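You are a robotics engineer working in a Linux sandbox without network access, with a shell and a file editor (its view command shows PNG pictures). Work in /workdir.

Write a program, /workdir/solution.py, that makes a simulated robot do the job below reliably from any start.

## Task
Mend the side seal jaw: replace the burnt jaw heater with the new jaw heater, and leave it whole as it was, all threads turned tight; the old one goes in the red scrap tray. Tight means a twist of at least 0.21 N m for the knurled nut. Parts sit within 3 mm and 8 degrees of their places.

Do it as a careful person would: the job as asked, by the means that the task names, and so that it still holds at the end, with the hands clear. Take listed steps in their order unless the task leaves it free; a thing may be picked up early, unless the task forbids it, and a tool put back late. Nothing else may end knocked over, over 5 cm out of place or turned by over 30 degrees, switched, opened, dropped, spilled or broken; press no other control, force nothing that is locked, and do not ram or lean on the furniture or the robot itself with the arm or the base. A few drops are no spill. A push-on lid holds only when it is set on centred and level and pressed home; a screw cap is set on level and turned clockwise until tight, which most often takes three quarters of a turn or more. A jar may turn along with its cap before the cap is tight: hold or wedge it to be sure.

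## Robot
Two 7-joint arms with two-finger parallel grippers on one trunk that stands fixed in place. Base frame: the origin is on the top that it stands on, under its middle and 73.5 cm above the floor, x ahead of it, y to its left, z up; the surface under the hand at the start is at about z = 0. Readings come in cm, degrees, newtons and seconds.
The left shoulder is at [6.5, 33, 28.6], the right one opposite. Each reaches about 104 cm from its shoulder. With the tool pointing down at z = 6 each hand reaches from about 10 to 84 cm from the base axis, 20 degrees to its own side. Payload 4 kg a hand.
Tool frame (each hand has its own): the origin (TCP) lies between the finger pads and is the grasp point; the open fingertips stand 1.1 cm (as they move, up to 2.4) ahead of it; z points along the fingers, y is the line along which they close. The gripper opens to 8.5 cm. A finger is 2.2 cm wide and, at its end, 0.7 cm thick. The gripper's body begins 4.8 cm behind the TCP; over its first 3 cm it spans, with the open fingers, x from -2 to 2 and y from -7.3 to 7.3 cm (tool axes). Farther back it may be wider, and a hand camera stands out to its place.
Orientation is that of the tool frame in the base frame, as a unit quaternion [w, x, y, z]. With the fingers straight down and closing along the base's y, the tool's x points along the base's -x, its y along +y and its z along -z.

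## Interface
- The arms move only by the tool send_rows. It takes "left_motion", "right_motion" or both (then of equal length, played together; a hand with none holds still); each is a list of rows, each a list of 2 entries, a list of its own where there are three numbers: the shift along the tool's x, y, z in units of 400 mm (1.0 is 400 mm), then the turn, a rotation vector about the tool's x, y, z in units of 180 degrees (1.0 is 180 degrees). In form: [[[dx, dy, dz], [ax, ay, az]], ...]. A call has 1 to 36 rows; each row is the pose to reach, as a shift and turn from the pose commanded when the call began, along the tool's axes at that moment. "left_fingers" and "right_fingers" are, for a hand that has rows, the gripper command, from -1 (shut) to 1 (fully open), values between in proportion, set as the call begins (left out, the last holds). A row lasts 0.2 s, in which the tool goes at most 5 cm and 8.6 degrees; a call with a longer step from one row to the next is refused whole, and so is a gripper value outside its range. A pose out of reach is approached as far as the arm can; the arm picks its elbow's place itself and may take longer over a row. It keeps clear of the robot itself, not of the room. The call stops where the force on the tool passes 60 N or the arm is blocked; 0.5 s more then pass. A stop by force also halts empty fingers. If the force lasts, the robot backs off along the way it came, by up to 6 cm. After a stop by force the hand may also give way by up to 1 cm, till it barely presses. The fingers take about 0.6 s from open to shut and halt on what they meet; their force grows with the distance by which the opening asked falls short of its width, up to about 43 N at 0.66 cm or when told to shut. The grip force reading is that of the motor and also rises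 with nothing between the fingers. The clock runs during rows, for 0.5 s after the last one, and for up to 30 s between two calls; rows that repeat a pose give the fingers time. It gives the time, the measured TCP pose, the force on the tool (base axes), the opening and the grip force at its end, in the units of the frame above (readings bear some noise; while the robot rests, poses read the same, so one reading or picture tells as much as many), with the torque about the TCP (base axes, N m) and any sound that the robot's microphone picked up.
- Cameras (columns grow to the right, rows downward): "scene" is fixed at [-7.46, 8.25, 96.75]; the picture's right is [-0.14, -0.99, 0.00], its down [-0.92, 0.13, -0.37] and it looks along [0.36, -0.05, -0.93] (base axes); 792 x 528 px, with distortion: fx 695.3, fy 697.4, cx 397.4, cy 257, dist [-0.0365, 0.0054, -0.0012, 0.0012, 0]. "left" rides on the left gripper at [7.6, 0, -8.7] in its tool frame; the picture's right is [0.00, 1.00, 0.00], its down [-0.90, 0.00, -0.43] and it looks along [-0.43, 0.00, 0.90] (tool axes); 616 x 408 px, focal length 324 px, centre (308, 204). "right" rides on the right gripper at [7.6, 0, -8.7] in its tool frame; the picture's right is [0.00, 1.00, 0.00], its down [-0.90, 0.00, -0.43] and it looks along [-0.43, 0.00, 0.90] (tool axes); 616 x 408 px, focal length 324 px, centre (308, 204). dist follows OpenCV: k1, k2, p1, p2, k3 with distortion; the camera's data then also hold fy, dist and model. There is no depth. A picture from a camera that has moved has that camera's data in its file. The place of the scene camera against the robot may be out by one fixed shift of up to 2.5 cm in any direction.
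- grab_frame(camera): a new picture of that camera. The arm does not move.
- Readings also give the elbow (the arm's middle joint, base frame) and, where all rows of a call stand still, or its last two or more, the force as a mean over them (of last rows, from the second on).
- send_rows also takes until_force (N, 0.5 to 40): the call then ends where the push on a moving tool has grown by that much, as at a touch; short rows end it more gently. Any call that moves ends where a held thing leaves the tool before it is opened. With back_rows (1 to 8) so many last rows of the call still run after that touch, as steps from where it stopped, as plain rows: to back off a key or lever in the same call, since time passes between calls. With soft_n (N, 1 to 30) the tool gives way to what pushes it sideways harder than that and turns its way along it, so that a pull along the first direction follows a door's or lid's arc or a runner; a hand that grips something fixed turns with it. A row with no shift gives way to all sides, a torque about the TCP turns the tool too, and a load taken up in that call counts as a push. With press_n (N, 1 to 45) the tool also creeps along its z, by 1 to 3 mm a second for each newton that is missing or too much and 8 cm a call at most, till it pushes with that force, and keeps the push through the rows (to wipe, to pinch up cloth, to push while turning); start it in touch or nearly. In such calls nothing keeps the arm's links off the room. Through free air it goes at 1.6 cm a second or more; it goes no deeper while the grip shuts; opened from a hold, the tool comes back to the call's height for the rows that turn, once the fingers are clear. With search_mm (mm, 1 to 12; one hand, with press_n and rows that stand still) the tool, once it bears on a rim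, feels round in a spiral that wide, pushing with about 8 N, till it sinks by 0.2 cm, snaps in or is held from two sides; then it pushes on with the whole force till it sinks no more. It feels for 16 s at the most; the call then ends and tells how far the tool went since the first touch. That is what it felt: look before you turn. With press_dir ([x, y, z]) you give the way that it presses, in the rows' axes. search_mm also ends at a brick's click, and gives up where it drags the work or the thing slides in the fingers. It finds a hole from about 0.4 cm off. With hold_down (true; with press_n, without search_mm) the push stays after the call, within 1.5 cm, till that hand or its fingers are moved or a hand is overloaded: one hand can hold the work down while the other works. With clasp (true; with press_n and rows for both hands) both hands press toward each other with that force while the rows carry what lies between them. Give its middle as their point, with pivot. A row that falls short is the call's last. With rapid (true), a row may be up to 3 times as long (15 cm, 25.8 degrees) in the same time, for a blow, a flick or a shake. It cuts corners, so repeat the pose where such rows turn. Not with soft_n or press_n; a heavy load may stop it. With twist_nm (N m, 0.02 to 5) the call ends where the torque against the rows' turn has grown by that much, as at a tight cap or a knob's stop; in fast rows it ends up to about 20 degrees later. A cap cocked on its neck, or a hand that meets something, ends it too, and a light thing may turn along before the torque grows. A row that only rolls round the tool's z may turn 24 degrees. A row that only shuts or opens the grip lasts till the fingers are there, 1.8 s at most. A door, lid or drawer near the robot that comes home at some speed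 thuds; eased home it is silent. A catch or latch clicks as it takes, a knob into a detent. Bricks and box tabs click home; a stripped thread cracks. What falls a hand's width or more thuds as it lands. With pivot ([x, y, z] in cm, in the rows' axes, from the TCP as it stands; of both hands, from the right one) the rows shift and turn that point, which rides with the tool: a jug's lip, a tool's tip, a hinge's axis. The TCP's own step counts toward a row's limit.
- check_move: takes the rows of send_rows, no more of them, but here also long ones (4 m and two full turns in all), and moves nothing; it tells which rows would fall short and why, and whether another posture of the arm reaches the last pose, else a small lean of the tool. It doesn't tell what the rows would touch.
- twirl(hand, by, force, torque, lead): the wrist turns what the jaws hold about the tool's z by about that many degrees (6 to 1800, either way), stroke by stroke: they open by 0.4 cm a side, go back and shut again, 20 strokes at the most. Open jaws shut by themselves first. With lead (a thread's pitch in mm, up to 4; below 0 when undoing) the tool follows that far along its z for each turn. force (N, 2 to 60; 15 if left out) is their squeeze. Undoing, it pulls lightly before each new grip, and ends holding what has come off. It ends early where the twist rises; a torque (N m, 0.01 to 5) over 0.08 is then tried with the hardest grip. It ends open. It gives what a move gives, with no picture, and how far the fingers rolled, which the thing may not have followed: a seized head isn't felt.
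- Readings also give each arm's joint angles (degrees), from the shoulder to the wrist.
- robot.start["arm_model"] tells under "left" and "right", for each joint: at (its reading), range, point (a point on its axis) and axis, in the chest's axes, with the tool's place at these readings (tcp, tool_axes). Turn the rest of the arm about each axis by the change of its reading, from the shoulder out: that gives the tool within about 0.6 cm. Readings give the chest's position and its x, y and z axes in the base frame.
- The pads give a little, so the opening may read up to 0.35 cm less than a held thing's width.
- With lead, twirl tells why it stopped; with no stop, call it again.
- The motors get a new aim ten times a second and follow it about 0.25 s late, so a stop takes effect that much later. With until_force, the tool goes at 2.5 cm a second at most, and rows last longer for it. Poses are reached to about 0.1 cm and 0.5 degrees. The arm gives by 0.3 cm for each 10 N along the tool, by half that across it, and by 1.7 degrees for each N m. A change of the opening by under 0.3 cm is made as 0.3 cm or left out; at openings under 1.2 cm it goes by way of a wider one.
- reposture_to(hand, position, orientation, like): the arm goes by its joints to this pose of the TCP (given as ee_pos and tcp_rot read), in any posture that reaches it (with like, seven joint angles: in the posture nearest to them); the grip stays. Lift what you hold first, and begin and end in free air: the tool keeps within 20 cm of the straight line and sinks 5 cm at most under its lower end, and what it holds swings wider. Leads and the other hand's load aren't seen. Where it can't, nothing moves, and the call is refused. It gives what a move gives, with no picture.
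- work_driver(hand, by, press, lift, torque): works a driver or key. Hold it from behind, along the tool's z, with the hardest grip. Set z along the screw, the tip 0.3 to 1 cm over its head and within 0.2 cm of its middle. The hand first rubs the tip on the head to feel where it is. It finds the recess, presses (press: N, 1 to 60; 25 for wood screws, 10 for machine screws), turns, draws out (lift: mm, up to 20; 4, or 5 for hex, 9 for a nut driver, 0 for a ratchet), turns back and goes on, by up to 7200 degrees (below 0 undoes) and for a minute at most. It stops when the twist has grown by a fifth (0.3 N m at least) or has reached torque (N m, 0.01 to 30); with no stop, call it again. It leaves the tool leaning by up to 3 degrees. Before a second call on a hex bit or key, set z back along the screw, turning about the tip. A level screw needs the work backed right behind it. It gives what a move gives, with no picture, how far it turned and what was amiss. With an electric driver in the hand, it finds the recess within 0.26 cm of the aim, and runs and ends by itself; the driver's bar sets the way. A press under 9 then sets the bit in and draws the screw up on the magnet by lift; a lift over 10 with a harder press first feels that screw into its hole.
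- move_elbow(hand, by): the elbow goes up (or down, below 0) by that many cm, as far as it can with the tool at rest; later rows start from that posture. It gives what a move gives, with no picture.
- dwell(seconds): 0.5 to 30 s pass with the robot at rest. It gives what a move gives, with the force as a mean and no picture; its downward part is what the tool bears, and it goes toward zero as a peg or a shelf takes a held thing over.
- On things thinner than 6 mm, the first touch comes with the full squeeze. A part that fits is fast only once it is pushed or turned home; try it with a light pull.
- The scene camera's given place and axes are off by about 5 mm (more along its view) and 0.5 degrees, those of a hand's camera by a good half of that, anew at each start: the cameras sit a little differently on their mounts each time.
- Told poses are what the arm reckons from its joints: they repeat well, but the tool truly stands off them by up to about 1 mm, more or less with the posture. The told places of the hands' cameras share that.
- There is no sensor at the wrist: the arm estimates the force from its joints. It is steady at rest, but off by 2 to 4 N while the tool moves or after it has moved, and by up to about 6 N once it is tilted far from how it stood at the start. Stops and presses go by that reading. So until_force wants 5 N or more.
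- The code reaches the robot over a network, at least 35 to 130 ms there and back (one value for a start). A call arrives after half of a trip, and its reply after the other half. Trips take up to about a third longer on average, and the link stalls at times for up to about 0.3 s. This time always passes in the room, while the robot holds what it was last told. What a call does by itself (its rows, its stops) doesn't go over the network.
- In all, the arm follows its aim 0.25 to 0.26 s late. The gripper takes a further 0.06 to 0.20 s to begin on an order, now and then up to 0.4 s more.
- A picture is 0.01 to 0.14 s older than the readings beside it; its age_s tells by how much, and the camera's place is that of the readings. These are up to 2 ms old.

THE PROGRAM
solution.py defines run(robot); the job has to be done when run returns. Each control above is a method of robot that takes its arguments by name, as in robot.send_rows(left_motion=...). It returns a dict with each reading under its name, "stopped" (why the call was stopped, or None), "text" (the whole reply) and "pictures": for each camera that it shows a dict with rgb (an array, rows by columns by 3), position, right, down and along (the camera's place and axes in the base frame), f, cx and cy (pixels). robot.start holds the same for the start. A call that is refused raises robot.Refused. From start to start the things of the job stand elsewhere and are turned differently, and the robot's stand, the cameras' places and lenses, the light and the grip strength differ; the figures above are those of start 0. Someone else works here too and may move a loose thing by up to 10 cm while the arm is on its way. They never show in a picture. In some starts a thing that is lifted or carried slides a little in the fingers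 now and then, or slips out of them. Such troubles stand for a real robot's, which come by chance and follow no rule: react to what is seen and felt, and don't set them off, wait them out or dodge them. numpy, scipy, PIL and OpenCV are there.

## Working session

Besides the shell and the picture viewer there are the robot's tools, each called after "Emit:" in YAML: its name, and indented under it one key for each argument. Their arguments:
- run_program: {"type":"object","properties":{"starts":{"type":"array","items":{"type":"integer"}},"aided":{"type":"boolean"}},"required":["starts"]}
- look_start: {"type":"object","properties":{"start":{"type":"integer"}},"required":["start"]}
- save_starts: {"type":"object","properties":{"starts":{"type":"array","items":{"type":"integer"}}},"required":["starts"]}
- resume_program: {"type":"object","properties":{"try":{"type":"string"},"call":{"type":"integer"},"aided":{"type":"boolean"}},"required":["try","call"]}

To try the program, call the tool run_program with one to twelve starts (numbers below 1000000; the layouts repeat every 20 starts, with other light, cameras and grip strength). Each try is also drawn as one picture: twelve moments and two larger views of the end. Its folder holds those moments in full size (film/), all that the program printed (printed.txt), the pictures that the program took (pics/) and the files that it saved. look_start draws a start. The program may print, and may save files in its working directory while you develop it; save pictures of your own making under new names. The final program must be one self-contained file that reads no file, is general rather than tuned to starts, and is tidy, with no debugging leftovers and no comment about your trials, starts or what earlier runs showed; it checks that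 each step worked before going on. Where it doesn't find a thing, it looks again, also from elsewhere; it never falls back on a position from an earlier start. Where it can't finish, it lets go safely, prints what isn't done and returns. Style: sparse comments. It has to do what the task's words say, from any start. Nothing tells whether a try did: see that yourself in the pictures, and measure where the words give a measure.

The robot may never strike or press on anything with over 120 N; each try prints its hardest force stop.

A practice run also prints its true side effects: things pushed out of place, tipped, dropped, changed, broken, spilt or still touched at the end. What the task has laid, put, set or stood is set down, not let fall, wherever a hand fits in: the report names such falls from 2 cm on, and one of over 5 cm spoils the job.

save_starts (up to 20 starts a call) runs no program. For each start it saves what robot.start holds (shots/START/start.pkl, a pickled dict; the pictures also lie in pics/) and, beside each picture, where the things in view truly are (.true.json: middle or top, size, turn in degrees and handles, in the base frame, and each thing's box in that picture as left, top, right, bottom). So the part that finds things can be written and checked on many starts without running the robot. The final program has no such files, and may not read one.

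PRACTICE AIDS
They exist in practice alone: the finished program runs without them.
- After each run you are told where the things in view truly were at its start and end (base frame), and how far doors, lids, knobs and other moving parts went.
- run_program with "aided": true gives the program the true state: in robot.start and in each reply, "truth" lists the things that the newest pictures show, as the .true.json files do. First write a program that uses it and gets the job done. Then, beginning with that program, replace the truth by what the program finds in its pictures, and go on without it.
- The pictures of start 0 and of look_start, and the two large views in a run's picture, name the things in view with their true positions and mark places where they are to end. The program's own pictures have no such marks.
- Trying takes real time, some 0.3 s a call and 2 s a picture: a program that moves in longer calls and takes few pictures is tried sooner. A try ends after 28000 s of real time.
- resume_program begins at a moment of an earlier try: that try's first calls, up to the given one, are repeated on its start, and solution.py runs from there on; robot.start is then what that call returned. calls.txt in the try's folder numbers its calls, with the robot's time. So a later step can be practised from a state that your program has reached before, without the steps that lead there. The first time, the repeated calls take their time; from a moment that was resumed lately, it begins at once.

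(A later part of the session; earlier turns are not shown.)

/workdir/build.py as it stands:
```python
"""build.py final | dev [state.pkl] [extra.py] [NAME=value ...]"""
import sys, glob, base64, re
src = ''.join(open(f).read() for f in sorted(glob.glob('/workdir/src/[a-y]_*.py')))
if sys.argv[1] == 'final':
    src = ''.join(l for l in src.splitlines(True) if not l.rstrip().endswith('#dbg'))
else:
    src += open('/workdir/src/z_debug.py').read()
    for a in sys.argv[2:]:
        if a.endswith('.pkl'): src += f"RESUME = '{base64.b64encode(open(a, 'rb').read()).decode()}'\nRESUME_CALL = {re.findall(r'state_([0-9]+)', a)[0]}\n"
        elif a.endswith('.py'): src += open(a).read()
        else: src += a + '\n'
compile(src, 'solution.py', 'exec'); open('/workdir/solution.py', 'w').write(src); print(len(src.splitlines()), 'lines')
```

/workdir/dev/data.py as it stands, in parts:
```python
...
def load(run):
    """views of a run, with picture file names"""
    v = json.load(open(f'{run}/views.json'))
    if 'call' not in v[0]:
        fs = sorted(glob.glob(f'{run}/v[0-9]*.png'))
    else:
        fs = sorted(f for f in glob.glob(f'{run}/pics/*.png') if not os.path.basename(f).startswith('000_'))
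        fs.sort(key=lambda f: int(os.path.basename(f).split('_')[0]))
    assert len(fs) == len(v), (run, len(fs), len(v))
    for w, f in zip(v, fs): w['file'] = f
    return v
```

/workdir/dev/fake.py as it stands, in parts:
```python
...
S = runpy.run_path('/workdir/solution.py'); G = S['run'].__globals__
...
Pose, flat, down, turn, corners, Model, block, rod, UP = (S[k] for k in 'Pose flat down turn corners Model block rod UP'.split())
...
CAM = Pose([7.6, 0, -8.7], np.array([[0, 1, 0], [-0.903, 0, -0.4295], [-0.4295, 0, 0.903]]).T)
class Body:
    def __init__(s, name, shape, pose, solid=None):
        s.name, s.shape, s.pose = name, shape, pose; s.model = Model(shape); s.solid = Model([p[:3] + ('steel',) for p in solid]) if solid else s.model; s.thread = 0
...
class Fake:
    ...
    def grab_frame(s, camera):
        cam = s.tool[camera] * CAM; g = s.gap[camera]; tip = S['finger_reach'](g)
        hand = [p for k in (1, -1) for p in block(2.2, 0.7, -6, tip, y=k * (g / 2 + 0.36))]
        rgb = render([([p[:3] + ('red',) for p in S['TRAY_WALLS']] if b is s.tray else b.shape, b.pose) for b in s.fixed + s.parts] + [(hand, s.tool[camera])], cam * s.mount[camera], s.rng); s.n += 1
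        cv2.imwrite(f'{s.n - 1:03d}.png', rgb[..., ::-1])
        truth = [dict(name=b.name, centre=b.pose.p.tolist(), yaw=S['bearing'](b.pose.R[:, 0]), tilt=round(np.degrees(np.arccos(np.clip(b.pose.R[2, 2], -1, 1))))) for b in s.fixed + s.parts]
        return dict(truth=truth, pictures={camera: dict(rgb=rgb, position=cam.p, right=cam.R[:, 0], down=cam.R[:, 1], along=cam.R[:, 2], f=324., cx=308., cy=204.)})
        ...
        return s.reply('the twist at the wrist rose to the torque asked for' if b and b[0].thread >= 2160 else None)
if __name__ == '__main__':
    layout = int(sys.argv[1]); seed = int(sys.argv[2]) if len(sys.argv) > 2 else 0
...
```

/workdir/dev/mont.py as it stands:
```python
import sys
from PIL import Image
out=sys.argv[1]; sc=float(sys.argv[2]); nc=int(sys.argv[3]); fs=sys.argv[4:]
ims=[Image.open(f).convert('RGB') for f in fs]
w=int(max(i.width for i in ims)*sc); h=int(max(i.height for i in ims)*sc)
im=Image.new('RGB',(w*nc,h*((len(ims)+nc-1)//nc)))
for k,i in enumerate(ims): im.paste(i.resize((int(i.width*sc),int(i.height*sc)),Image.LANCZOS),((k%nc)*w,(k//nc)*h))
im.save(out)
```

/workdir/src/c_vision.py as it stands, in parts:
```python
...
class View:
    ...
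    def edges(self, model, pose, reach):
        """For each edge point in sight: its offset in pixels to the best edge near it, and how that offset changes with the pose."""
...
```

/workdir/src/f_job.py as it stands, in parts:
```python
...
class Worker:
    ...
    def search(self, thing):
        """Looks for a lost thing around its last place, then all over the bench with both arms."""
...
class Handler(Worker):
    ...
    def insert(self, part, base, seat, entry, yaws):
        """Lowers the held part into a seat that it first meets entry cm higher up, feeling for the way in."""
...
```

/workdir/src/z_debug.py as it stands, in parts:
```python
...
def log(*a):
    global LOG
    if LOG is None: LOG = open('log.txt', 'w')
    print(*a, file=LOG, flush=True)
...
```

```bash
cd /workdir; python3 - <<'E'
s=open('dev/fake.py').read()
s=s.replace("[p[:3] + ('red',) for p in S['TRAY_WALLS']]","TRAY")
s=s.replace("class Body:","TRAY = block(17, 11.5, 0, 0.4, 'red') + [p for k in (1, -1) for p in block(17, 0.4, 0, 4.6, 'red', y=5.55 * k) + block(0.4, 11.5, 0, 4.6, 'red', x=8.3 * k) + block(17, 0.95, 4.6, 5, 'red', y=5.82 * k) + block(0.95, 11.5, 4.6, 5, 'red', x=8.57 * k)]\nclass Body:")
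open('dev/fake.py','w').write(s)
E
cat > dev/summ.py <<'E'
import sys, glob, re
for d in sorted(glob.glob(f'/workdir/runs/{sys.argv[1]}_start*'), key=lambda d: int(d.split('start')[1])):
    try: L = open(d + '/log.txt').read().splitlines()
    except OSError: print(d, 'no log'); continue
    last = [l for l in L if re.match(r'  \d+ t', l)][-1].split()
    print('==', d.split('/')[-1], 'calls', last[0], last[1], 'last step:', [l for l in L if l.startswith('STEP')][-1][5:])
    n = 0
    for l in L:
        if l.startswith('OOPS') or 'BIG' in l and not l.startswith(('survey', 'candidate')) or 'left the tool' in l or 'passed' in l:
            n += 1
            if n <= int(sys.argv[2] if len(sys.argv) > 2 else 6): print('    ', l[:190])
E
python3 build.py dev
```

```text
1394 lines
```

Emit:
run_program:
  starts: [0,1,2,3,4,5]
  aided: true

```text
start 0: the program ran to its end; ended at 769 s after 384 calls; force stops 0; side effects: none; picture: runs/014_start0/film.png
truly, at the start (base frame, cm): side seal jaw middle [28.8, 14.5, 7.2], turned -64.0 degrees; jaw heater middle [43.1, -14.4, 5.0], turned -121.0 degrees; heat guard middle [28.8, 14.5, 11.5], turned -64.0 degrees; knurled nut middle [26.8, 18.6, 13.7], turned -64.0 degrees; knurled nut middle [30.8, 10.4, 13.7], turned -64.0 degrees; red scrap tray top [25.5, -22.0, 0.4], turned -90.0 degrees; leaflet middle [54.7, 15.5, 13.3], turned -89.0 degrees; heater holder middle [39.6, -20.1, 1.7], turned -121.0 degrees
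truly, at the end (base frame, cm): side seal jaw middle [28.8, 14.4, 7.2], turned -65.0 degrees; heat guard middle [28.8, 14.4, 11.5], turned -65.0 degrees; knurled nut middle [26.8, 18.6, 13.7], turned -106.0 degrees; knurled nut middle [30.7, 10.3, 13.7], turned 148.0 degrees; burnt jaw heater middle [25.4, -23.5, 1.1], turned 153.0 degrees; red scrap tray top [25.5, -22.0, 0.4], turned -90.0 degrees; leaflet middle [54.7, 15.5, 13.3], turned -89.0 degrees
The heater is replaced and both nuts are tight.

start 1: the program ran to its end; ended at 650 s after 338 calls; force stops 0; side effects: none; picture: runs/014_start1/film.png
truly, at the start (base frame, cm): side seal jaw middle [40.8, 9.5, 7.2], turned -115.0 degrees; jaw heater middle [51.0, -6.6, 5.0], turned -119.0 degrees; terminal bar middle [40.8, 9.5, 11.8], turned -115.0 degrees; heat guard middle [40.8, 9.5, 11.5], turned -115.0 degrees; knurled nut middle [42.8, 13.6, 13.7], turned -115.0 degrees; knurled nut middle [38.9, 5.3, 13.7], turned -115.0 degrees; heater holder middle [47.8, -12.5, 1.7], turned -119.0 degrees; scrap tray middle [30.5, -17.0, 2.5], turned -90.0 degrees; leaflet middle [66.3, 9.5, 13.3], turned -89.0 degrees
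truly, at the end (base frame, cm): side seal jaw middle [40.7, 9.4, 7.2], turned -115.0 degrees; jaw heater middle [51.2, -7.2, 3.9], turned -137.0 degrees; jaw heater middle [39.8, 7.5, 7.2], turned -115.0 degrees; heat probe middle [40.7, 9.4, 7.9], turned -115.0 degrees; terminal bar middle [26.1, 1.0, 0.8], turned -56.0 degrees; heat guard middle [30.8, 14.4, 1.4], turned -116.0 degrees; knurled nut middle [46.3, 21.5, 0.8], turned 140.0 degrees; knurled nut middle [34.9, -1.7, 0.8], turned -22.0 degrees; burnt jaw heater middle [30.3, -18.9, 1.1], turned -162.0 degrees; red scrap tray top [30.5, -17.0, 0.4], turned -90.0 degrees; heater holder middle [47.2, -12.3, 1.7], turned -115.0 degrees; leaflet middle [66.3, 9.5, 13.3], turned -89.0 degrees; scrap tray middle [30.5, -17.0, 2.5], turned -90.0 degrees
the new heater met nothing; trying again
the new heater met nothing; trying again
the new heater met nothing; trying again
the new heater does not go in; trying again
the new heater met nothing; trying again
the new heater met nothing; trying again
Stopped: it fails again and again. Not done: fit the new heater; fit the terminal bar; fit the heat guard; fit the first nut; fit the second nut.

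start 2: the program ran to its end; ended at 677 s after 429 calls; force stops 0; side effects: none; picture: runs/014_start2/film.png
truly, at the start (base frame, cm): side seal jaw middle [29.0, 21.1, 7.2], turned -104.0 degrees; jaw heater middle [51.7, -11.1, 5.0], turned -98.0 degrees; jaw heater middle [28.5, 19.1, 7.2], turned -104.0 degrees; terminal bar middle [29.0, 21.1, 11.8], turned -104.0 degrees; heat guard middle [29.0, 21.1, 11.5], turned -104.0 degrees; knurled nut middle [30.1, 25.6, 13.7], turned -104.0 degrees; knurled nut middle [27.9, 16.7, 13.7], turned -104.0 degrees; burnt jaw heater middle [29.5, 23.2, 7.2], turned -104.0 degrees; red scrap tray top [30.5, -17.0, 0.4], turned -90.0 degrees; scrap tray middle [30.5, -17.0, 2.5], turned -90.0 degrees; leaflet middle [64.4, 22.5, 13.3], turned -92.0 degrees; heater holder middle [50.8, -17.7, 1.7], turned -98.0 degrees
truly, at the end (base frame, cm): side seal jaw middle [29.0, 21.1, 7.2], turned -104.0 degrees; jaw heater middle [31.8, 20.6, 5.7], turned -164.0 degrees; jaw heater middle [28.5, 19.1, 7.2], turned -104.0 degrees; heat probe middle [29.1, 21.1, 7.9], turned -104.0 degrees; terminal bar middle [19.0, 8.3, 0.8], turned -73.0 degrees; heat guard middle [40.1, 20.1, 1.4], turned -104.0 degrees; knurled nut middle [33.8, 33.7, 0.8], turned 118.0 degrees; knurled nut middle [28.4, 8.2, 0.8], turned 8.0 degrees; burnt jaw heater middle [30.6, -18.7, 1.1], turned -168.0 degrees; red scrap tray top [30.5, -17.0, 0.4], turned -90.0 degrees
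the new heater slipped out of the fingers; trying again
the arm fell short; trying again
the arm fell short; trying again
the arm fell short; trying again
the arm fell short; trying again
the arm fell short; trying again
Stopped: it fails again and again. Not done: fit the new heater; fit the terminal bar; fit the heat guard; fit the first nut; fit the second nut.

start 3: the program ran to its end; ended at 780 s after 398 calls; force stops 0; side effects: none; picture: runs/014_start3/film.png
truly, at the start (base frame, cm): side seal jaw middle [31.4, 31.5, 7.2], turned -125.0 degrees; jaw heater middle [48.9, -6.4, 5.0], turned -100.0 degrees; jaw heater middle [30.2, 29.7, 7.2], turned -125.0 degrees; heat probe middle [31.4, 31.5, 7.9], turned -125.0 degrees; terminal bar middle [31.4, 31.5, 11.8], turned -125.0 degrees; heat guard middle [31.4, 31.5, 11.5], turned -125.0 degrees; knurled nut middle [34.1, 35.2, 13.7], turned -125.0 degrees; knurled nut middle [28.8, 27.7, 13.7], turned -125.0 degrees; burnt jaw heater middle [32.6, 33.2, 7.2], turned -125.0 degrees; red scrap tray top [30.5, -12.0, 0.4], turned -90.0 degrees; scrap tray middle [30.5, -12.0, 2.5], turned -90.0 degrees; heater holder middle [47.8, -13.0, 1.7], turned -100.0 degrees; leaflet middle [64.8, 20.2, 13.3], turned -94.0 degrees
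truly, at the end (base frame, cm): side seal jaw middle [31.4, 31.4, 7.2], turned -125.0 degrees; jaw heater middle [32.6, 33.2, 7.2], turned -2.0 degrees; jaw heater middle [30.2, 29.7, 7.2], turned -125.0 degrees; heat probe middle [31.4, 31.4, 7.9], turned -125.0 degrees; heat guard middle [31.5, 31.4, 11.5], turned -125.0 degrees; knurled nut middle [34.1, 35.2, 13.7], turned 126.0 degrees; knurled nut middle [28.8, 27.7, 13.7], turned 98.0 degrees; burnt jaw heater middle [30.5, -10.2, 1.1], turned 95.0 degrees; red scrap tray top [30.5, -12.0, 0.4], turned -90.0 degrees; leaflet middle [64.8, 20.2, 13.3], turned -94.0 degrees
The heater is replaced and both nuts are tight.

start 4: the program ran to its end; ended at 836 s after 424 calls; force stops 0; side effects: none; picture: runs/014_start4/film.png
truly, at the start (base frame, cm): side seal jaw middle [33.8, 5.5, 7.2], turned -54.0 degrees; jaw heater middle [41.1, -12.5, 5.0], turned -61.0 degrees; heat guard middle [33.8, 5.5, 11.5], turned -54.0 degrees; knurled nut middle [31.2, 9.2, 13.7], turned -54.0 degrees; knurled nut middle [36.5, 1.8, 13.7], turned -54.0 degrees; red scrap tray top [30.5, -27.0, 0.4], turned -90.0 degrees; heater holder middle [44.3, -18.4, 1.7], turned -61.0 degrees; leaflet middle [65.8, 2.4, 13.3], turned -91.0 degrees; scrap tray middle [30.5, -27.0, 2.5], turned -90.0 degrees
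truly, at the end (base frame, cm): side seal jaw middle [33.8, 5.5, 7.2], turned -54.0 degrees; terminal bar middle [33.9, 5.5, 11.7], turned -54.0 degrees; heat guard middle [33.9, 5.4, 11.5], turned -54.0 degrees; knurled nut middle [31.1, 9.2, 13.7], turned -117.0 degrees; knurled nut middle [36.5, 1.8, 13.7], turned 169.0 degrees; burnt jaw heater middle [30.5, -28.3, 1.1], turned 54.0 degrees; red scrap tray top [30.5, -27.0, 0.4], turned -90.0 degrees; leaflet middle [65.8, 2.4, 13.3], turned -91.0 degrees; heater holder middle [44.3, -18.4, 1.7], turned -61.0 degrees; scrap tray middle [30.5, -27.0, 2.5], turned -90.0 degrees
the new heater met nothing; trying again
the new heater met nothing; trying again
The heater is replaced and both nuts are tight.

start 5: the program ran to its end; ended at 838 s after 418 calls; force stops 0; side effects: none; picture: runs/014_start5/film.png
truly, at the start (base frame, cm): side seal jaw middle [29.7, 9.3, 7.2], turned -120.0 degrees; jaw heater middle [46.7, -4.4, 5.0], turned -97.0 degrees; jaw heater middle [28.6, 7.5, 7.2], turned -120.0 degrees; terminal bar middle [29.7, 9.3, 11.8], turned -120.0 degrees; heat guard middle [29.7, 9.3, 11.5], turned -120.0 degrees; knurled nut middle [32.0, 13.2, 13.7], turned -120.0 degrees; knurled nut middle [27.4, 5.3, 13.7], turned -120.0 degrees; burnt jaw heater middle [30.8, 11.1, 7.2], turned -120.0 degrees; heater holder middle [45.9, -11.1, 1.7], turned -97.0 degrees; scrap tray middle [30.5, -17.0, 2.5], turned -90.0 degrees; leaflet middle [64.9, 3.1, 13.3], turned -86.0 degrees
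truly, at the end (base frame, cm): side seal jaw middle [29.6, 9.2, 7.2], turned -121.0 degrees; jaw heater middle [30.7, 11.0, 7.2], turned -176.0 degrees; jaw heater middle [28.6, 7.4, 7.2], turned -121.0 degrees; terminal bar middle [29.6, 9.2, 11.7], turned -122.0 degrees; heat guard middle [29.7, 9.2, 11.5], turned -121.0 degrees; knurled nut middle [32.0, 13.2, 13.7], turned 145.0 degrees; knurled nut middle [27.3, 5.3, 13.7], turned 37.0 degrees; burnt jaw heater middle [30.5, -18.9, 1.1], turned -69.0 degrees; red scrap tray top [30.5, -17.0, 0.4], turned -90.0 degrees; heater holder middle [45.9, -11.1, 1.7], turned -97.0 degrees; scrap tray middle [30.5, -17.0, 2.5], turned -90.0 degrees; leaflet middle [64.9, 3.1, 13.3], turned -86.0 degrees
The heater is replaced and both nuts are tight.
```

```bash
cd /workdir; python3 dev/summ.py 014 5; sed -n '/STEP fit the new heater/,$p' runs/014_start1/log.txt | cut -c1-200 | head -42
```

```text
== 014_start0 calls 384 t769.1 last step: fit the second nut call 327 t 626.9
== 014_start1 calls 338 t650.4 last step: fit the new heater call 216 t 418.1
     hold new heater [42.16, 12.68, 6.53] u [-0.09, -0.21, 0.97] score 0.31 sup 0.44 err [0.56, 1.28, -0.67] tilt 0 BIG
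     insert 0 -0.67 new heater [42.22, 12.65, 6.53] u [-0.09, -0.21, 0.97] score 0.00  err [0.62, 1.25, -0.67] tilt 0 BIG
     OOPS the new heater met nothing call 240
     hold new heater [42.09, 12.56, 6.69] u [-0.1, -0.22, 0.97] score 0.28 sup 0.40 err [0.49, 1.26, -0.51] tilt 0 BIG
     insert 0 -0.51 new heater [42.13, 12.54, 6.69] u [-0.1, -0.22, 0.97] score 0.00  err [0.53, 1.24, -0.51] tilt 0 BIG
== 014_start2 calls 429 t677.4 last step: fit the new heater call 209 t 398.1
     sight jaw [28.84, 21.39, -0.0] u [0.0, -0.0, 1.0] score 0.90 sup 0.90 err [-0.16, 0.29, 0.0] tilt 0 dyaw -0.3 BIG
       220 t414.6 send_rows l n18 [29.65, 23.25, 25.03] yp[76.0, 0.0] g0.0 F[1.5, -0.8, 1.2] J[29, -4, 6, 121, 0, 62, 82] stopped in row 18 (left hand): the held thing left the tool; the commande
     OOPS the new heater slipped out of the fingers call 220
     examine new heater [26.76, 20.84, 10.03] u [-0.27, -0.96, 0.0] score 0.46 sup 0.33 err [-1.74, 1.74, 2.83] tilt 0 BIG
     levelled new heater [26.7, 20.78, 9.8] u [-0.27, -0.96, -0.0] score 0.44 sup 0.33 err [-1.8, 1.68, 2.6] tilt 0 BIG
== 014_start3 calls 398 t779.6 last step: fit the second nut call 340 t 636.3
== 014_start4 calls 424 t835.9 last step: fit the second nut call 368 t 698.3
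     sight jaw [34.25, 5.37, 0.0] u [-0.0, -0.0, 1.0] score 0.89 sup 0.89 err [0.45, -0.13, 0.0] tilt 0 dyaw -0.5 BIG
     hold new heater [31.89, 8.2, 6.62] u [0.12, -0.17, 0.98] score 0.32 sup 0.45 err [-0.71, 1.0, -0.58] tilt 0 BIG
     insert 0 -0.58 new heater [31.87, 8.18, 6.62] u [0.12, -0.17, 0.98] score 0.00  err [-0.73, 0.98, -0.58] tilt 0 BIG
     OOPS the new heater met nothing call 222
     hold new heater [31.93, 8.1, 6.59] u [0.1, -0.14, 0.98] score 0.32 sup 0.45 err [-0.67, 1.0, -0.61] tilt 0 BIG
== 014_start5 calls 418 t837.9 last step: fit the second nut call 355 t 675.5
STEP fit the new heater call 216 t 418.1
  217 t421.0 send_rows l n10 [47.57, -12.44, 20.04] yp[62.0, -0.0] g5.55 F[-1.0, -1.5, -2.8] J[51, 47, 9, 55, -7, 78, 74]   
  218 t421.8 send_rows l n1 [47.61, -12.53, 20.06] yp[61.0, 0.0] g5.55 F[0.2, -0.6, -2.0] J[51, 47, 9, 54, -6, 80, 75]   
  219 t422.6 send_rows l n1 [47.56, -12.4, 19.9] yp[62.0, -0.0] g5.55 F[1.3, -0.2, -0.6] J[51, 47, 9, 55, -7, 78, 74]   
  220 t423.3 send_rows l n1 [47.69, -12.48, 20.01] yp[61.0, -0.0] g5.55 F[0.1, -1.4, -1.9] J[51, 47, 9, 55, -7, 79, 75]   
  221 t423.3 grab_frame l n [47.69, -12.48, 20.01] yp[61.0, -0.0] g5.55 F[0.1, -1.4, -1.9] J[51, 47, 9, 55, -7, 79, 75]   view 32
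sight heater holder [47.76, -12.56, 0.0] u [-0.0, -0.0, 1.0] score 0.94 sup 0.93 err [-0.04, -0.06, 0.0] tilt 0 dyaw -0.1
  222 t424.6 send_rows l n2 [47.69, -12.51, 24.27] yp[61.0, -0.0] g5.55 F[0.9, 1.2, -2.9] J[52, 46, 11, 49, -8, 85, 75]   
  223 t427.5 send_rows l n12 [50.96, -6.66, 27.3] yp[-221.0, 0.0] g3.75 F[0.1, -1.7, 0.0] J[52, 44, 26, 50, -18, 89, 9]   
  224 t429.7 send_rows l n8 [51.02, -6.67, 12.88] yp[-222.0, 0.0] g3.75 F[0.0, 0.2, -1.9] J[53, 49, 24, 67, -20, 68, 13]   
  225 t431.7 send_rows l n7 [51.1, -6.6, 9.37] yp[-222.0, 0.0] g3.75 F[0.7, 0.5, -1.6] J[52, 52, 23, 69, -20, 64, 14] until_force   
  226 t431.7 grab_frame l n [51.1, -6.6, 9.37] yp[-222.0, 0.0] g3.75 F[0.7, 0.5, -1.6] J[52, 52, 23, 69, -20, 64, 14]   view 33
shows new heater 0.67 heater holder [47.78, -12.49, 0.0] u [0.0, -0.0, 1.0] score 0.87 sup 0.88 err [-0.02, 0.01, 0.0] tilt 0 dyaw 0.2
  227 t432.9 send_rows l n1 [51.1, -6.61, 9.42] yp[-221.0, 0.0] g1.61 F[0.8, 1.7, -1.3] J[53, 52, 24, 69, -20, 64, 13]   
  228 t436.7 send_rows l n16 [51.11, -6.56, 27.64] yp[-221.0, 0.0] g1.61 F[1.0, -0.4, -1.9] J[51, 44, 25, 50, -17, 90, 9]   
  229 t440.1 send_rows l n14 [41.59, 11.21, 25.09] yp[65.0, -0.0] g1.61 F[-0.2, -0.7, -1.6] J[39, 18, 10, 96, -4, 67, 88]   
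  230 t441.4 send_rows l n3 [41.6, 11.22, 19.62] yp[65.0, 0.0] g1.61 F[0.0, 0.2, -0.4] J[40, 21, 12, 102, -5, 57, 89]   
  231 t442.1 send_rows l n1 [41.55, 11.16, 19.79] yp[65.0, 0.0] g1.61 F[-0.1, -0.3, -1.5] J[40, 21, 12, 102, -5, 57, 89]   
  232 t442.9 send_rows l n1 [41.6, 11.3, 19.72] yp[64.0, -0.0] g1.61 F[0.8, -1.4, -1.9] J[39, 21, 11, 102, -5, 58, 90]   
  233 t442.9 grab_frame l n [41.6, 11.3, 19.72] yp[64.0, -0.0] g1.61 F[0.8, -1.4, -1.9] J[39, 21, 11, 102, -5, 58, 90]   view 34
hold new heater [41.6, 11.36, 15.16] u [0.0, 0.0, 1.0] score 0.52 sup 0.64 err [0.0, -0.04, -0.04] tilt 0
sight jaw [40.69, 9.43, -0.0] u [-0.0, -0.0, 1.0] score 0.89 sup 0.90 err [-0.01, 0.03, 0.0] tilt 0 dyaw -0.5
  234 t444.0 send_rows l n1 [41.59, 11.3, 19.69] yp[64.0, -0.0] g1.61 F[0.7, -1.5, -1.8] J[39, 21, 11, 102, -5, 57, 90]   
  235 t444.8 send_rows l n1 [41.59, 11.28, 18.86] yp[65.0, -0.0] g1.61 F[1.0, -0.3, -0.7] J[39, 22, 11, 103, -5, 56, 90]   
  236 t452.5 send_rows l n36 [41.6, 11.25, 11.73] yp[65.0, -0.0] g1.61 F[0.4, -1.3, 1.2] J[38, 29, 9, 108, -7, 44, 91] until_force   
  237 t453.7 send_rows l n3 [41.58, 11.27, 11.73] yp[65.0, -0.0] g1.61 F[0.2, 0.1, -0.3] J[38, 29, 9, 108, -7, 44, 91] until_force stopped in row 3 (left hand): the force on the tool changed by as muc
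  238 t453.7 grab_frame l n [41.58, 11.27, 11.73] yp[65.0, -0.0] g1.61 F[0.2, 0.1, -0.3] J[38, 29, 9, 108, -7, 44, 91]   view 35
hold new heater [42.16, 12.68, 6.53] u [-0.09, -0.21, 0.97] score 0.31 sup 0.44 err [0.56, 1.28, -0.67] tilt 0 BIG
insert 0 -0.67 new heater [42.22, 12.65, 6.53] u [-0.09, -0.21, 0.97] score 0.00  err [0.62, 1.25, -0.67] tilt 0 BIG
  239 t462.0 send_rows l n5 [41.59, 11.14, 11.73] yp[65.0, 1.0] g1.61 F[-0.1, -0.7, -0.1] J[38, 29, 9, 108, -5, 45, 88] search_mm stopped in row 5 (left hand): it sank and bears again, or is held from
  240 t462.7 send_rows l n1 [41.6, 11.14, 11.73] yp[65.0, 1.0] g1.61 F[-0.3, -0.9, -0.1] J[38, 29, 9, 108, -5, 45, 88] until_force   
OOPS the new heater met nothing call 240
Traceback (most recent call last):
  File "solution.py", line 1312, in persist
    return step()
  File "solution.py", line 1252, in install
    self.insert(part, self.jaw, self.loose_seat(part), part.entry, yaws)
    ~~~~~~~~~~~^^^^^^^^^^^^^^^^^^^^^^^^^^^^^^^^^^^^^^^^^^^^^^^^^^^^^^^^^
  File "solution.py", line 986, in insert
    raise Failed(f'the {part.name} met nothing')
<run_path>.Failed: the new heater met nothing
```

```bash
cd /workdir; sed -n '/STEP fit the new heater/,$p' runs/014_start2/log.txt | cut -c1-200 | head -60
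```

```text
STEP fit the new heater call 209 t 398.1
  210 t401.1 send_rows l n9 [51.18, -17.73, 19.89] yp[82.0, 0.0] g5.56 F[0.4, 0.8, -0.2] J[48, 61, 2, 26, -2, 93, 50]   
  211 t401.9 send_rows l n1 [51.08, -17.73, 19.96] yp[82.0, -0.0] g5.56 F[0.4, 1.3, -0.8] J[48, 60, 2, 28, -2, 92, 50]   
  212 t401.9 grab_frame l n [51.08, -17.73, 19.96] yp[82.0, -0.0] g5.56 F[0.4, 1.3, -0.8] J[48, 60, 2, 28, -2, 92, 50]   view 30
sight heater holder [50.9, -17.71, 0.0] u [0.0, -0.0, 1.0] score 0.91 sup 0.94 err [0.1, -0.01, 0.0] tilt 0 dyaw 0.1
  213 t404.3 send_rows l n8 [51.83, -11.01, 13.38] yp[-224.0, -0.0] g3.77 F[0.7, -0.2, 2.0] J[49, 53, 13, 55, -11, 72, 6]   
  214 t405.1 send_rows l n1 [51.84, -11.05, 12.88] yp[-224.0, 0.0] g3.77 F[0.6, 0.0, 1.3] J[49, 54, 13, 55, -11, 73, 6]   
  215 t405.8 send_rows l n1 [51.86, -11.05, 12.91] yp[-224.0, -0.0] g3.77 F[1.3, -0.4, 0.2] J[49, 53, 13, 56, -11, 72, 6]   
  216 t407.9 send_rows l n8 [51.84, -11.0, 9.35] yp[-223.0, 0.0] g3.77 F[0.4, 0.2, 2.3] J[49, 55, 12, 58, -11, 68, 6] until_force   
  217 t407.9 grab_frame l n [51.84, -11.0, 9.35] yp[-223.0, 0.0] g3.77 F[0.4, 0.2, 2.3] J[49, 55, 12, 58, -11, 68, 6]   view 31
shows new heater 0.68 heater holder [50.85, -17.72, 0.0] u [-0.0, -0.0, 1.0] score 0.84 sup 0.88 err [0.05, -0.02, 0.0] tilt 0 dyaw 0.0
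  218 t409.2 send_rows l n1 [51.85, -11.0, 9.4] yp[-223.0, -0.0] g1.61 F[0.4, 0.2, 2.7] J[49, 55, 13, 58, -11, 68, 6]   
  219 t410.5 send_rows l n4 [51.79, -11.0, 14.03] yp[-223.0, 0.0] g1.61 F[0.9, 0.6, -1.0] J[49, 53, 13, 55, -10, 74, 5]   
  220 t414.6 send_rows l n18 [29.65, 23.25, 25.03] yp[76.0, 0.0] g0.0 F[1.5, -0.8, 1.2] J[29, -4, 6, 121, 0, 62, 82] stopped in row 18 (left hand): the held thing left the tool; the commanded pose is 
OOPS the new heater slipped out of the fingers call 220
  File "solution.py", line 968, in hover
    self.travel(where())
    ~~~~~~~~~~~^^^^^^^^^
  File "solution.py", line 676, in travel
    self.check(arm.follow(route[1:] + [goal] * bool(z[-1] <= goal.p[2]), gap=gap))
    ~~~~~~~~~~^^^^^^^^^^^^^^^^^^^^^^^^^^^^^^^^^^^^^^^^^^^^^^^^^^^^^^^^^^^^^^^^^^^^
  File "solution.py", line 656, in check
    raise Failed(f'the {part.name} slipped out of the fingers')
<run_path>.Failed: the new heater slipped out of the fingers

  221 t415.8 send_rows l n3 [29.01, 21.12, 19.96] yp[75.0, -0.0] g5.51 F[1.4, 0.6, 2.4] J[31, 2, 4, 127, 0, 51, 78]   
  222 t415.8 grab_frame l n [29.01, 21.12, 19.96] yp[75.0, -0.0] g5.51 F[1.4, 0.6, 2.4] J[31, 2, 4, 127, 0, 51, 78]   view 32
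shows new heater 0.02 jaw [29.09, 21.23, -0.0] u [0.0, -0.0, 1.0] score 0.76 sup 0.77 err [0.09, 0.13, 0.0] tilt 0 dyaw -0.4
  223 t420.3 send_rows l n19 [29.72, 23.27, 38.69] yp[-152.0, -0.0] g5.51 F[1.1, 0.1, -0.2] J[20, -8, -2, 99, 0, 89, -50]   
  224 t421.0 send_rows l n1 [29.72, 23.31, 38.56] yp[-152.0, -0.0] g5.51 F[0.8, 0.4, 0.9] J[20, -8, -2, 99, 0, 88, -49]   
  225 t421.8 send_rows l n1 [29.64, 23.22, 38.64] yp[-152.0, 0.0] g5.51 F[0.8, 0.4, 0.3] J[20, -8, -2, 99, 0, 89, -49]   
  226 t422.5 send_rows l n1 [29.78, 23.26, 38.63] yp[-152.0, 0.0] g5.51 F[0.8, 0.9, -0.1] J[20, -8, -2, 99, 0, 89, -49]   
  227 t422.5 grab_frame l n [29.78, 23.26, 38.63] yp[-152.0, 0.0] g5.51 F[0.8, 0.9, -0.1] J[20, -8, -2, 99, 0, 89, -49]   view 33
  228 t424.8 send_rows l n8 [29.66, 23.23, 38.63] yp[-202.0, -0.0] g5.51 F[-0.1, 1.0, 0.1] J[24, -8, 2, 99, 0, 89, 0]   
  229 t424.8 grab_frame l n [29.66, 23.23, 38.63] yp[-202.0, -0.0] g5.51 F[-0.1, 1.0, 0.1] J[24, -8, 2, 99, 0, 89, 0]   view 34
examine new heater [26.76, 20.84, 10.03] u [-0.27, -0.96, 0.0] score 0.46 sup 0.33 err [-1.74, 1.74, 2.83] tilt 0 BIG
levelled new heater [26.7, 20.78, 9.8] u [-0.27, -0.96, -0.0] score 0.44 sup 0.33 err [-1.8, 1.68, 2.6] tilt 0 BIG
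  230 t428.9 send_rows l n13 [26.7, 20.87, 27.57] yp[74.0, -0.0] g5.51 F[0.5, -0.4, 2.8] J[35, -7, 4, 119, 0, 68, 75]   
  231 t429.6 send_rows l n1 [26.64, 20.77, 27.67] yp[75.0, -0.0] g5.51 F[0.8, 1.2, -0.2] J[35, -8, 4, 119, 1, 68, 74]   
  232 t430.3 send_rows l n1 [26.76, 20.76, 27.55] yp[75.0, 0.0] g5.51 F[0.0, -0.2, 1.5] J[35, -7, 4, 119, 1, 68, 74]   
  233 t431.1 send_rows l n1 [26.66, 20.72, 27.56] yp[74.0, -0.0] g5.51 F[0.0, -0.1, 1.4] J[35, -7, 4, 119, 0, 68, 75]   
  234 t431.1 grab_frame l n [26.66, 20.72, 27.56] yp[74.0, -0.0] g5.51 F[0.0, -0.1, 1.4] J[35, -7, 4, 119, 0, 68, 75]   view 35
sight new heater [25.79, 25.26, 2.0] u [-0.23, -0.97, 0.0] score 0.42 sup 0.42 err [-6.01, 4.66, -3.7] tilt 0 BIG
  235 t433.6 send_rows l n8 [26.71, 20.76, 27.61] yp[-236.0, -0.0] g5.51 F[0.9, 0.2, 0.8] J[34, -7, 3, 119, 1, 68, 24]   
  236 t434.3 send_rows l n1 [26.7, 20.86, 27.61] yp[-236.0, -0.0] g5.51 F[0.7, -0.8, 0.3] J[34, -7, 3, 119, 0, 68, 25]   
  237 t435.1 send_rows l n1 [26.73, 20.76, 27.61] yp[-236.0, -0.0] g5.51 F[0.4, 0.1, 0.5] J[34, -7, 3, 119, 0, 68, 25]   
  238 t435.1 grab_frame l n [26.73, 20.76, 27.61] yp[-236.0, -0.0] g5.51 F[0.4, 0.1, 0.5] J[34, -7, 3, 119, 0, 68, 25]   view 36
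  239 t437.3 send_rows l n8 [26.68, 20.71, 27.49] yp[74.0, 1.0] g5.51 F[0.1, 0.0, 1.5] J[38, -7, 6, 119, 1, 68, 73]   
  240 t438.1 send_rows l n1 [26.65, 20.84, 27.6] yp[75.0, -0.0] g5.51 F[1.9, 0.3, -1.2] J[38, -7, 7, 119, 1, 68, 74]   
  241 t438.8 send_rows l n1 [26.69, 20.74, 27.6] yp[75.0, -0.0] g5.51 F[1.5, 1.0, -0.6] J[38, -7, 7, 119, 1, 68, 74]   
  242 t438.8 grab_frame l n [26.69, 20.74, 27.6] yp[75.0, -0.0] g5.51 F[1.5, 1.0, -0.6] J[38, -7, 7, 119, 1, 68, 74]   view 37
examine new heater [24.12, 18.82, 0.91] u [0.27, 0.96, 0.02] score 0.46 sup 0.46 err [-4.38, -0.28, -6.29] tilt 0 BIG
levelled new heater [24.1, 18.82, 0.79] u [0.27, 0.96, 0.0] score 0.48 sup 0.50 err [-4.4, -0.28, -6.41] tilt 0 BIG
  243 t441.1 send_rows l n4 [24.03, 18.86, 18.27] yp[74.0, -0.0] g5.51 F[1.3, 0.3, 2.2] J[40, 0, 3, 133, 0, 47, 68]   
  244 t441.8 send_rows l n1 [24.16, 18.82, 17.77] yp[74.0, 0.0] g5.51 F[-0.1, 0.2, 1.6] J[40, 1, 2, 134, 0, 46, 67]   
  245 t441.8 grab_frame l n [24.16, 18.82, 17.77] yp[74.0, 0.0] g5.51 F[-0.1, 0.2, 1.6] J[40, 1, 2, 134, 0, 46, 67]   view 38
sight new heater [25.76, 25.31, 2.0] u [0.25, 0.97, 0.0] score 0.36 sup 0.37 err [-6.04, 4.71, -3.7] tilt 0 BIG
  246 t442.9 send_rows l n1 [24.16, 18.82, 18.23] yp[74.0, 0.0] g5.51 F[1.3, 0.4, -0.1] J[40, 0, 2, 133, 0, 47, 67]   
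  247 t444.8 send_rows l n7 [24.11, 18.82, 18.3] yp[-236.0, 0.0] g5.51 F[0.1, 0.5, 0.4] J[39, 0, 2, 133, 0, 47, 17]   
  248 t445.8 send_rows l n2 [24.11, 18.86, 15.02] yp[-236.0, -0.0] g5.51 F[0.6, 0.3, 2.1] J[39, 4, 1, 137, 0, 38, 18]   
```

```bash
cd /workdir; ls runs/014_start2/pics/*left.png | sed -n '32,41p' | tr '\n' ' '; python3 dev/mont.py /tmp/m.png 0.8 3 runs/014_start2/pics/{222,227,229,234,238}_left.png runs/014_start1/pics/238_left.png; grep -n 'fell short' -B12 runs/014_start2/log.txt | grep send_rows | head -8 | cut -c1-260
```

```text
runs/014_start2/pics/256_left.png runs/014_start2/pics/261_left.png runs/014_start2/pics/266_left.png runs/014_start2/pics/268_left.png runs/014_start2/pics/274_left.png runs/014_start2/pics/278_left.png runs/014_start2/pics/282_left.png runs/014_start2/pics/285_left.png runs/014_start2/pics/289_left.png runs/014_start2/pics/294_left.png 455-  403 t652.0 send_rows l n7 [42.9, 14.02, 8.16] yp[-224.0, 0.0] g5.51 F[1.8, 0.7, 0.6] J[50, 35, 32, 111, -27, 42, 43]   
457-  405 t654.0 send_rows l n6 [42.9, 14.07, 21.7] yp[-224.0, 0.0] g5.51 F[-0.3, 0.4, -1.1] J[56, 22, 40, 101, -16, 63, 33]   
458-  406 t657.0 send_rows l n12 [42.88, 13.95, 8.17] yp[87.0, -0.0] g5.51 F[1.6, 1.0, -0.4] J[40, 33, 19, 111, -16, 39, 82]   
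459-  407 t657.7 send_rows l n1 [42.98, 13.99, 8.18] yp[87.0, -0.0] g5.51 F[1.3, -1.2, -0.6] J[40, 33, 19, 111, -16, 39, 82]   
463-  409 t662.2 send_rows l n22 [42.96, 13.85, 51.72] yp[-237.0, 0.0] g5.51 F[0.6, 0.1, -1.2] J[39, 19, 22, 45, -8, 118, 36]   
464-  410 t663.0 send_rows l n8 [42.96, 13.83, 51.88] yp[-237.0, -0.0] g5.51 F[0.5, -0.8, -0.3] J[36, 19, 17, 44, -6, 117, 34]   
465-  411 t663.9 send_rows l n8 [42.9, 13.9, 52.32] yp[-236.0, -1.0] g5.51 F[1.1, 0.3, -0.3] J[30, 19, 6, 43, -2, 118, 31]   
466-  412 t664.7 send_rows l n8 [42.84, 13.87, 52.47] yp[-236.0, -1.0] g5.51 F[1.5, -0.3, -1.0] J[28, 19, 1, 43, -1, 118, 29]   Traceback (most recent call last):
  File "/workdir/dev/mont.py", line 4, in <module>
    ims=[Image.open(f).convert('RGB') for f in fs]
         ~~~~~~~~~~^^^
    fp = builtins.open(filename, "rb")
FileNotFoundError: [Errno 2] No such file or directory: 'runs/014_start2/pics/222_left.png'
```

View /tmp/m.png

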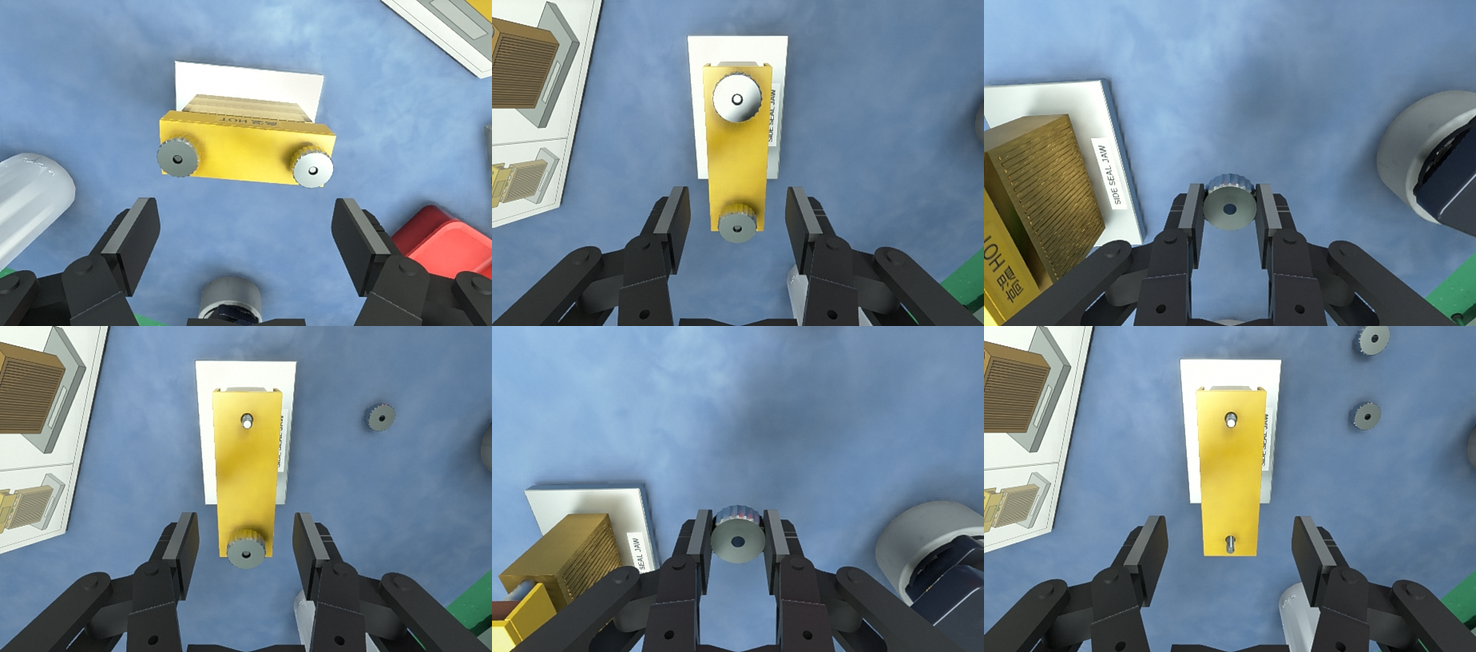

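```bash
cd /workdir; cat > dev/vw.py <<'E'
"""vw.py run start view,view,... [scale] [ncols] -> /tmp/m.png ; also a library"""
import sys, json, glob, re, runpy
import numpy as np, cv2
def code():
    src = ''.join(open(f).read() for f in sorted(glob.glob('/workdir/src/[a-z]_*.py'))); G = {}; exec(compile(src, 'src', 'exec'), G); G['log'] = lambda *a: print(*a); return G
def records(run, start):
    d = glob.glob(f'/workdir/runs/{int(run):03d}_start{start}*')[0]; d = [x for x in glob.glob(f'/workdir/runs/{int(run):03d}_start{start}*') if re.search(rf'start{start}(\D|$)', x)][0]
    V = json.load(open(d + '/views.json')); P = [f for f in glob.glob(d + '/pics/*.png') if not f.split('/')[-1].startswith('000')]
    P.sort(key=lambda f: int(f.split('/')[-1].split('_')[0]))
    for v, f in zip(V, P[len(P) - len(V):] if len(P) > len(V) else P): v['file'] = f
    return V
def view(G, r):
    pic = dict(r, rgb=cv2.imread(r['file'])[..., ::-1]); v = G['View'](pic, G['Pose'](r['p'], r['R']), r['gap'], G['Pose'](*r['mount'])); v.raw = pic['rgb'].copy(); v.tool = G['Pose'](r['p'], r['R']); return v
def draw(v, model, pose, col=(255, 0, 255)):
    e = v.edges(model, pose, 1.5)
    if e:
        for (x, y), o in zip(e['uv'], e['offset']): cv2.circle(v.raw, (int(round(x)), int(round(y))), 1, (0, 255, 0) if abs(o) < 1.2 else col, -1)
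def sheet(ims, scale=0.8, nc=3, out='/tmp/m.png'):
    ims = [cv2.resize(np.ascontiguousarray(i), None, fx=scale, fy=scale, interpolation=cv2.INTER_AREA if scale < 1 else cv2.INTER_CUBIC) for i in ims]; ims += [ims[0] * 0] * (-len(ims) % nc)
    cv2.imwrite(out, np.vstack([np.hstack(ims[k:k + nc]) for k in range(0, len(ims), nc)])[..., ::-1])
if __name__ == '__main__':
    R = records(*sys.argv[1:3]); ks = [int(k) for k in sys.argv[3].split(',')]
    sheet([cv2.putText(cv2.imread(R[k]['file'])[..., ::-1].copy(), str(k), (5, 25), 0, 0.9, (255, 255, 0), 2) for k in ks], float(sys.argv[4]) if len(sys.argv) > 4 else 0.8, int(sys.argv[5]) if len(sys.argv) > 5 else min(3, len(ks)))
E
python3 dev/vw.py 14 2 32,33,34,35,36,37; python3 -c "
import sys; sys.path.insert(0,'dev'); import vw
R=vw.records(14,2); print([t for t in R[35]['truth'] if 'heater' in t['name']])"
```

```text
[{'name': 'jaw heater', 'centre': [31.8, 20.6, 5.7], 'size': [1.6, 1.6, 8.6], 'yaw': -164.0, 'tilt': 0, 'foot_top_z': [1.4, 10.0]}, {'name': 'jaw heater', 'centre': [28.5, 19.1, 7.2], 'size': [1.6, 1.6, 8.6], 'yaw': -104.0, 'tilt': 0, 'foot_top_z': [2.9, 11.5]}, {'name': 'burnt jaw heater', 'centre': [30.6, -18.7, 1.1], 'size': [1.6, 1.6, 8.6], 'yaw': -168.0, 'tilt': 88, 'foot_top_z': [0.1, 2.2]}]
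```

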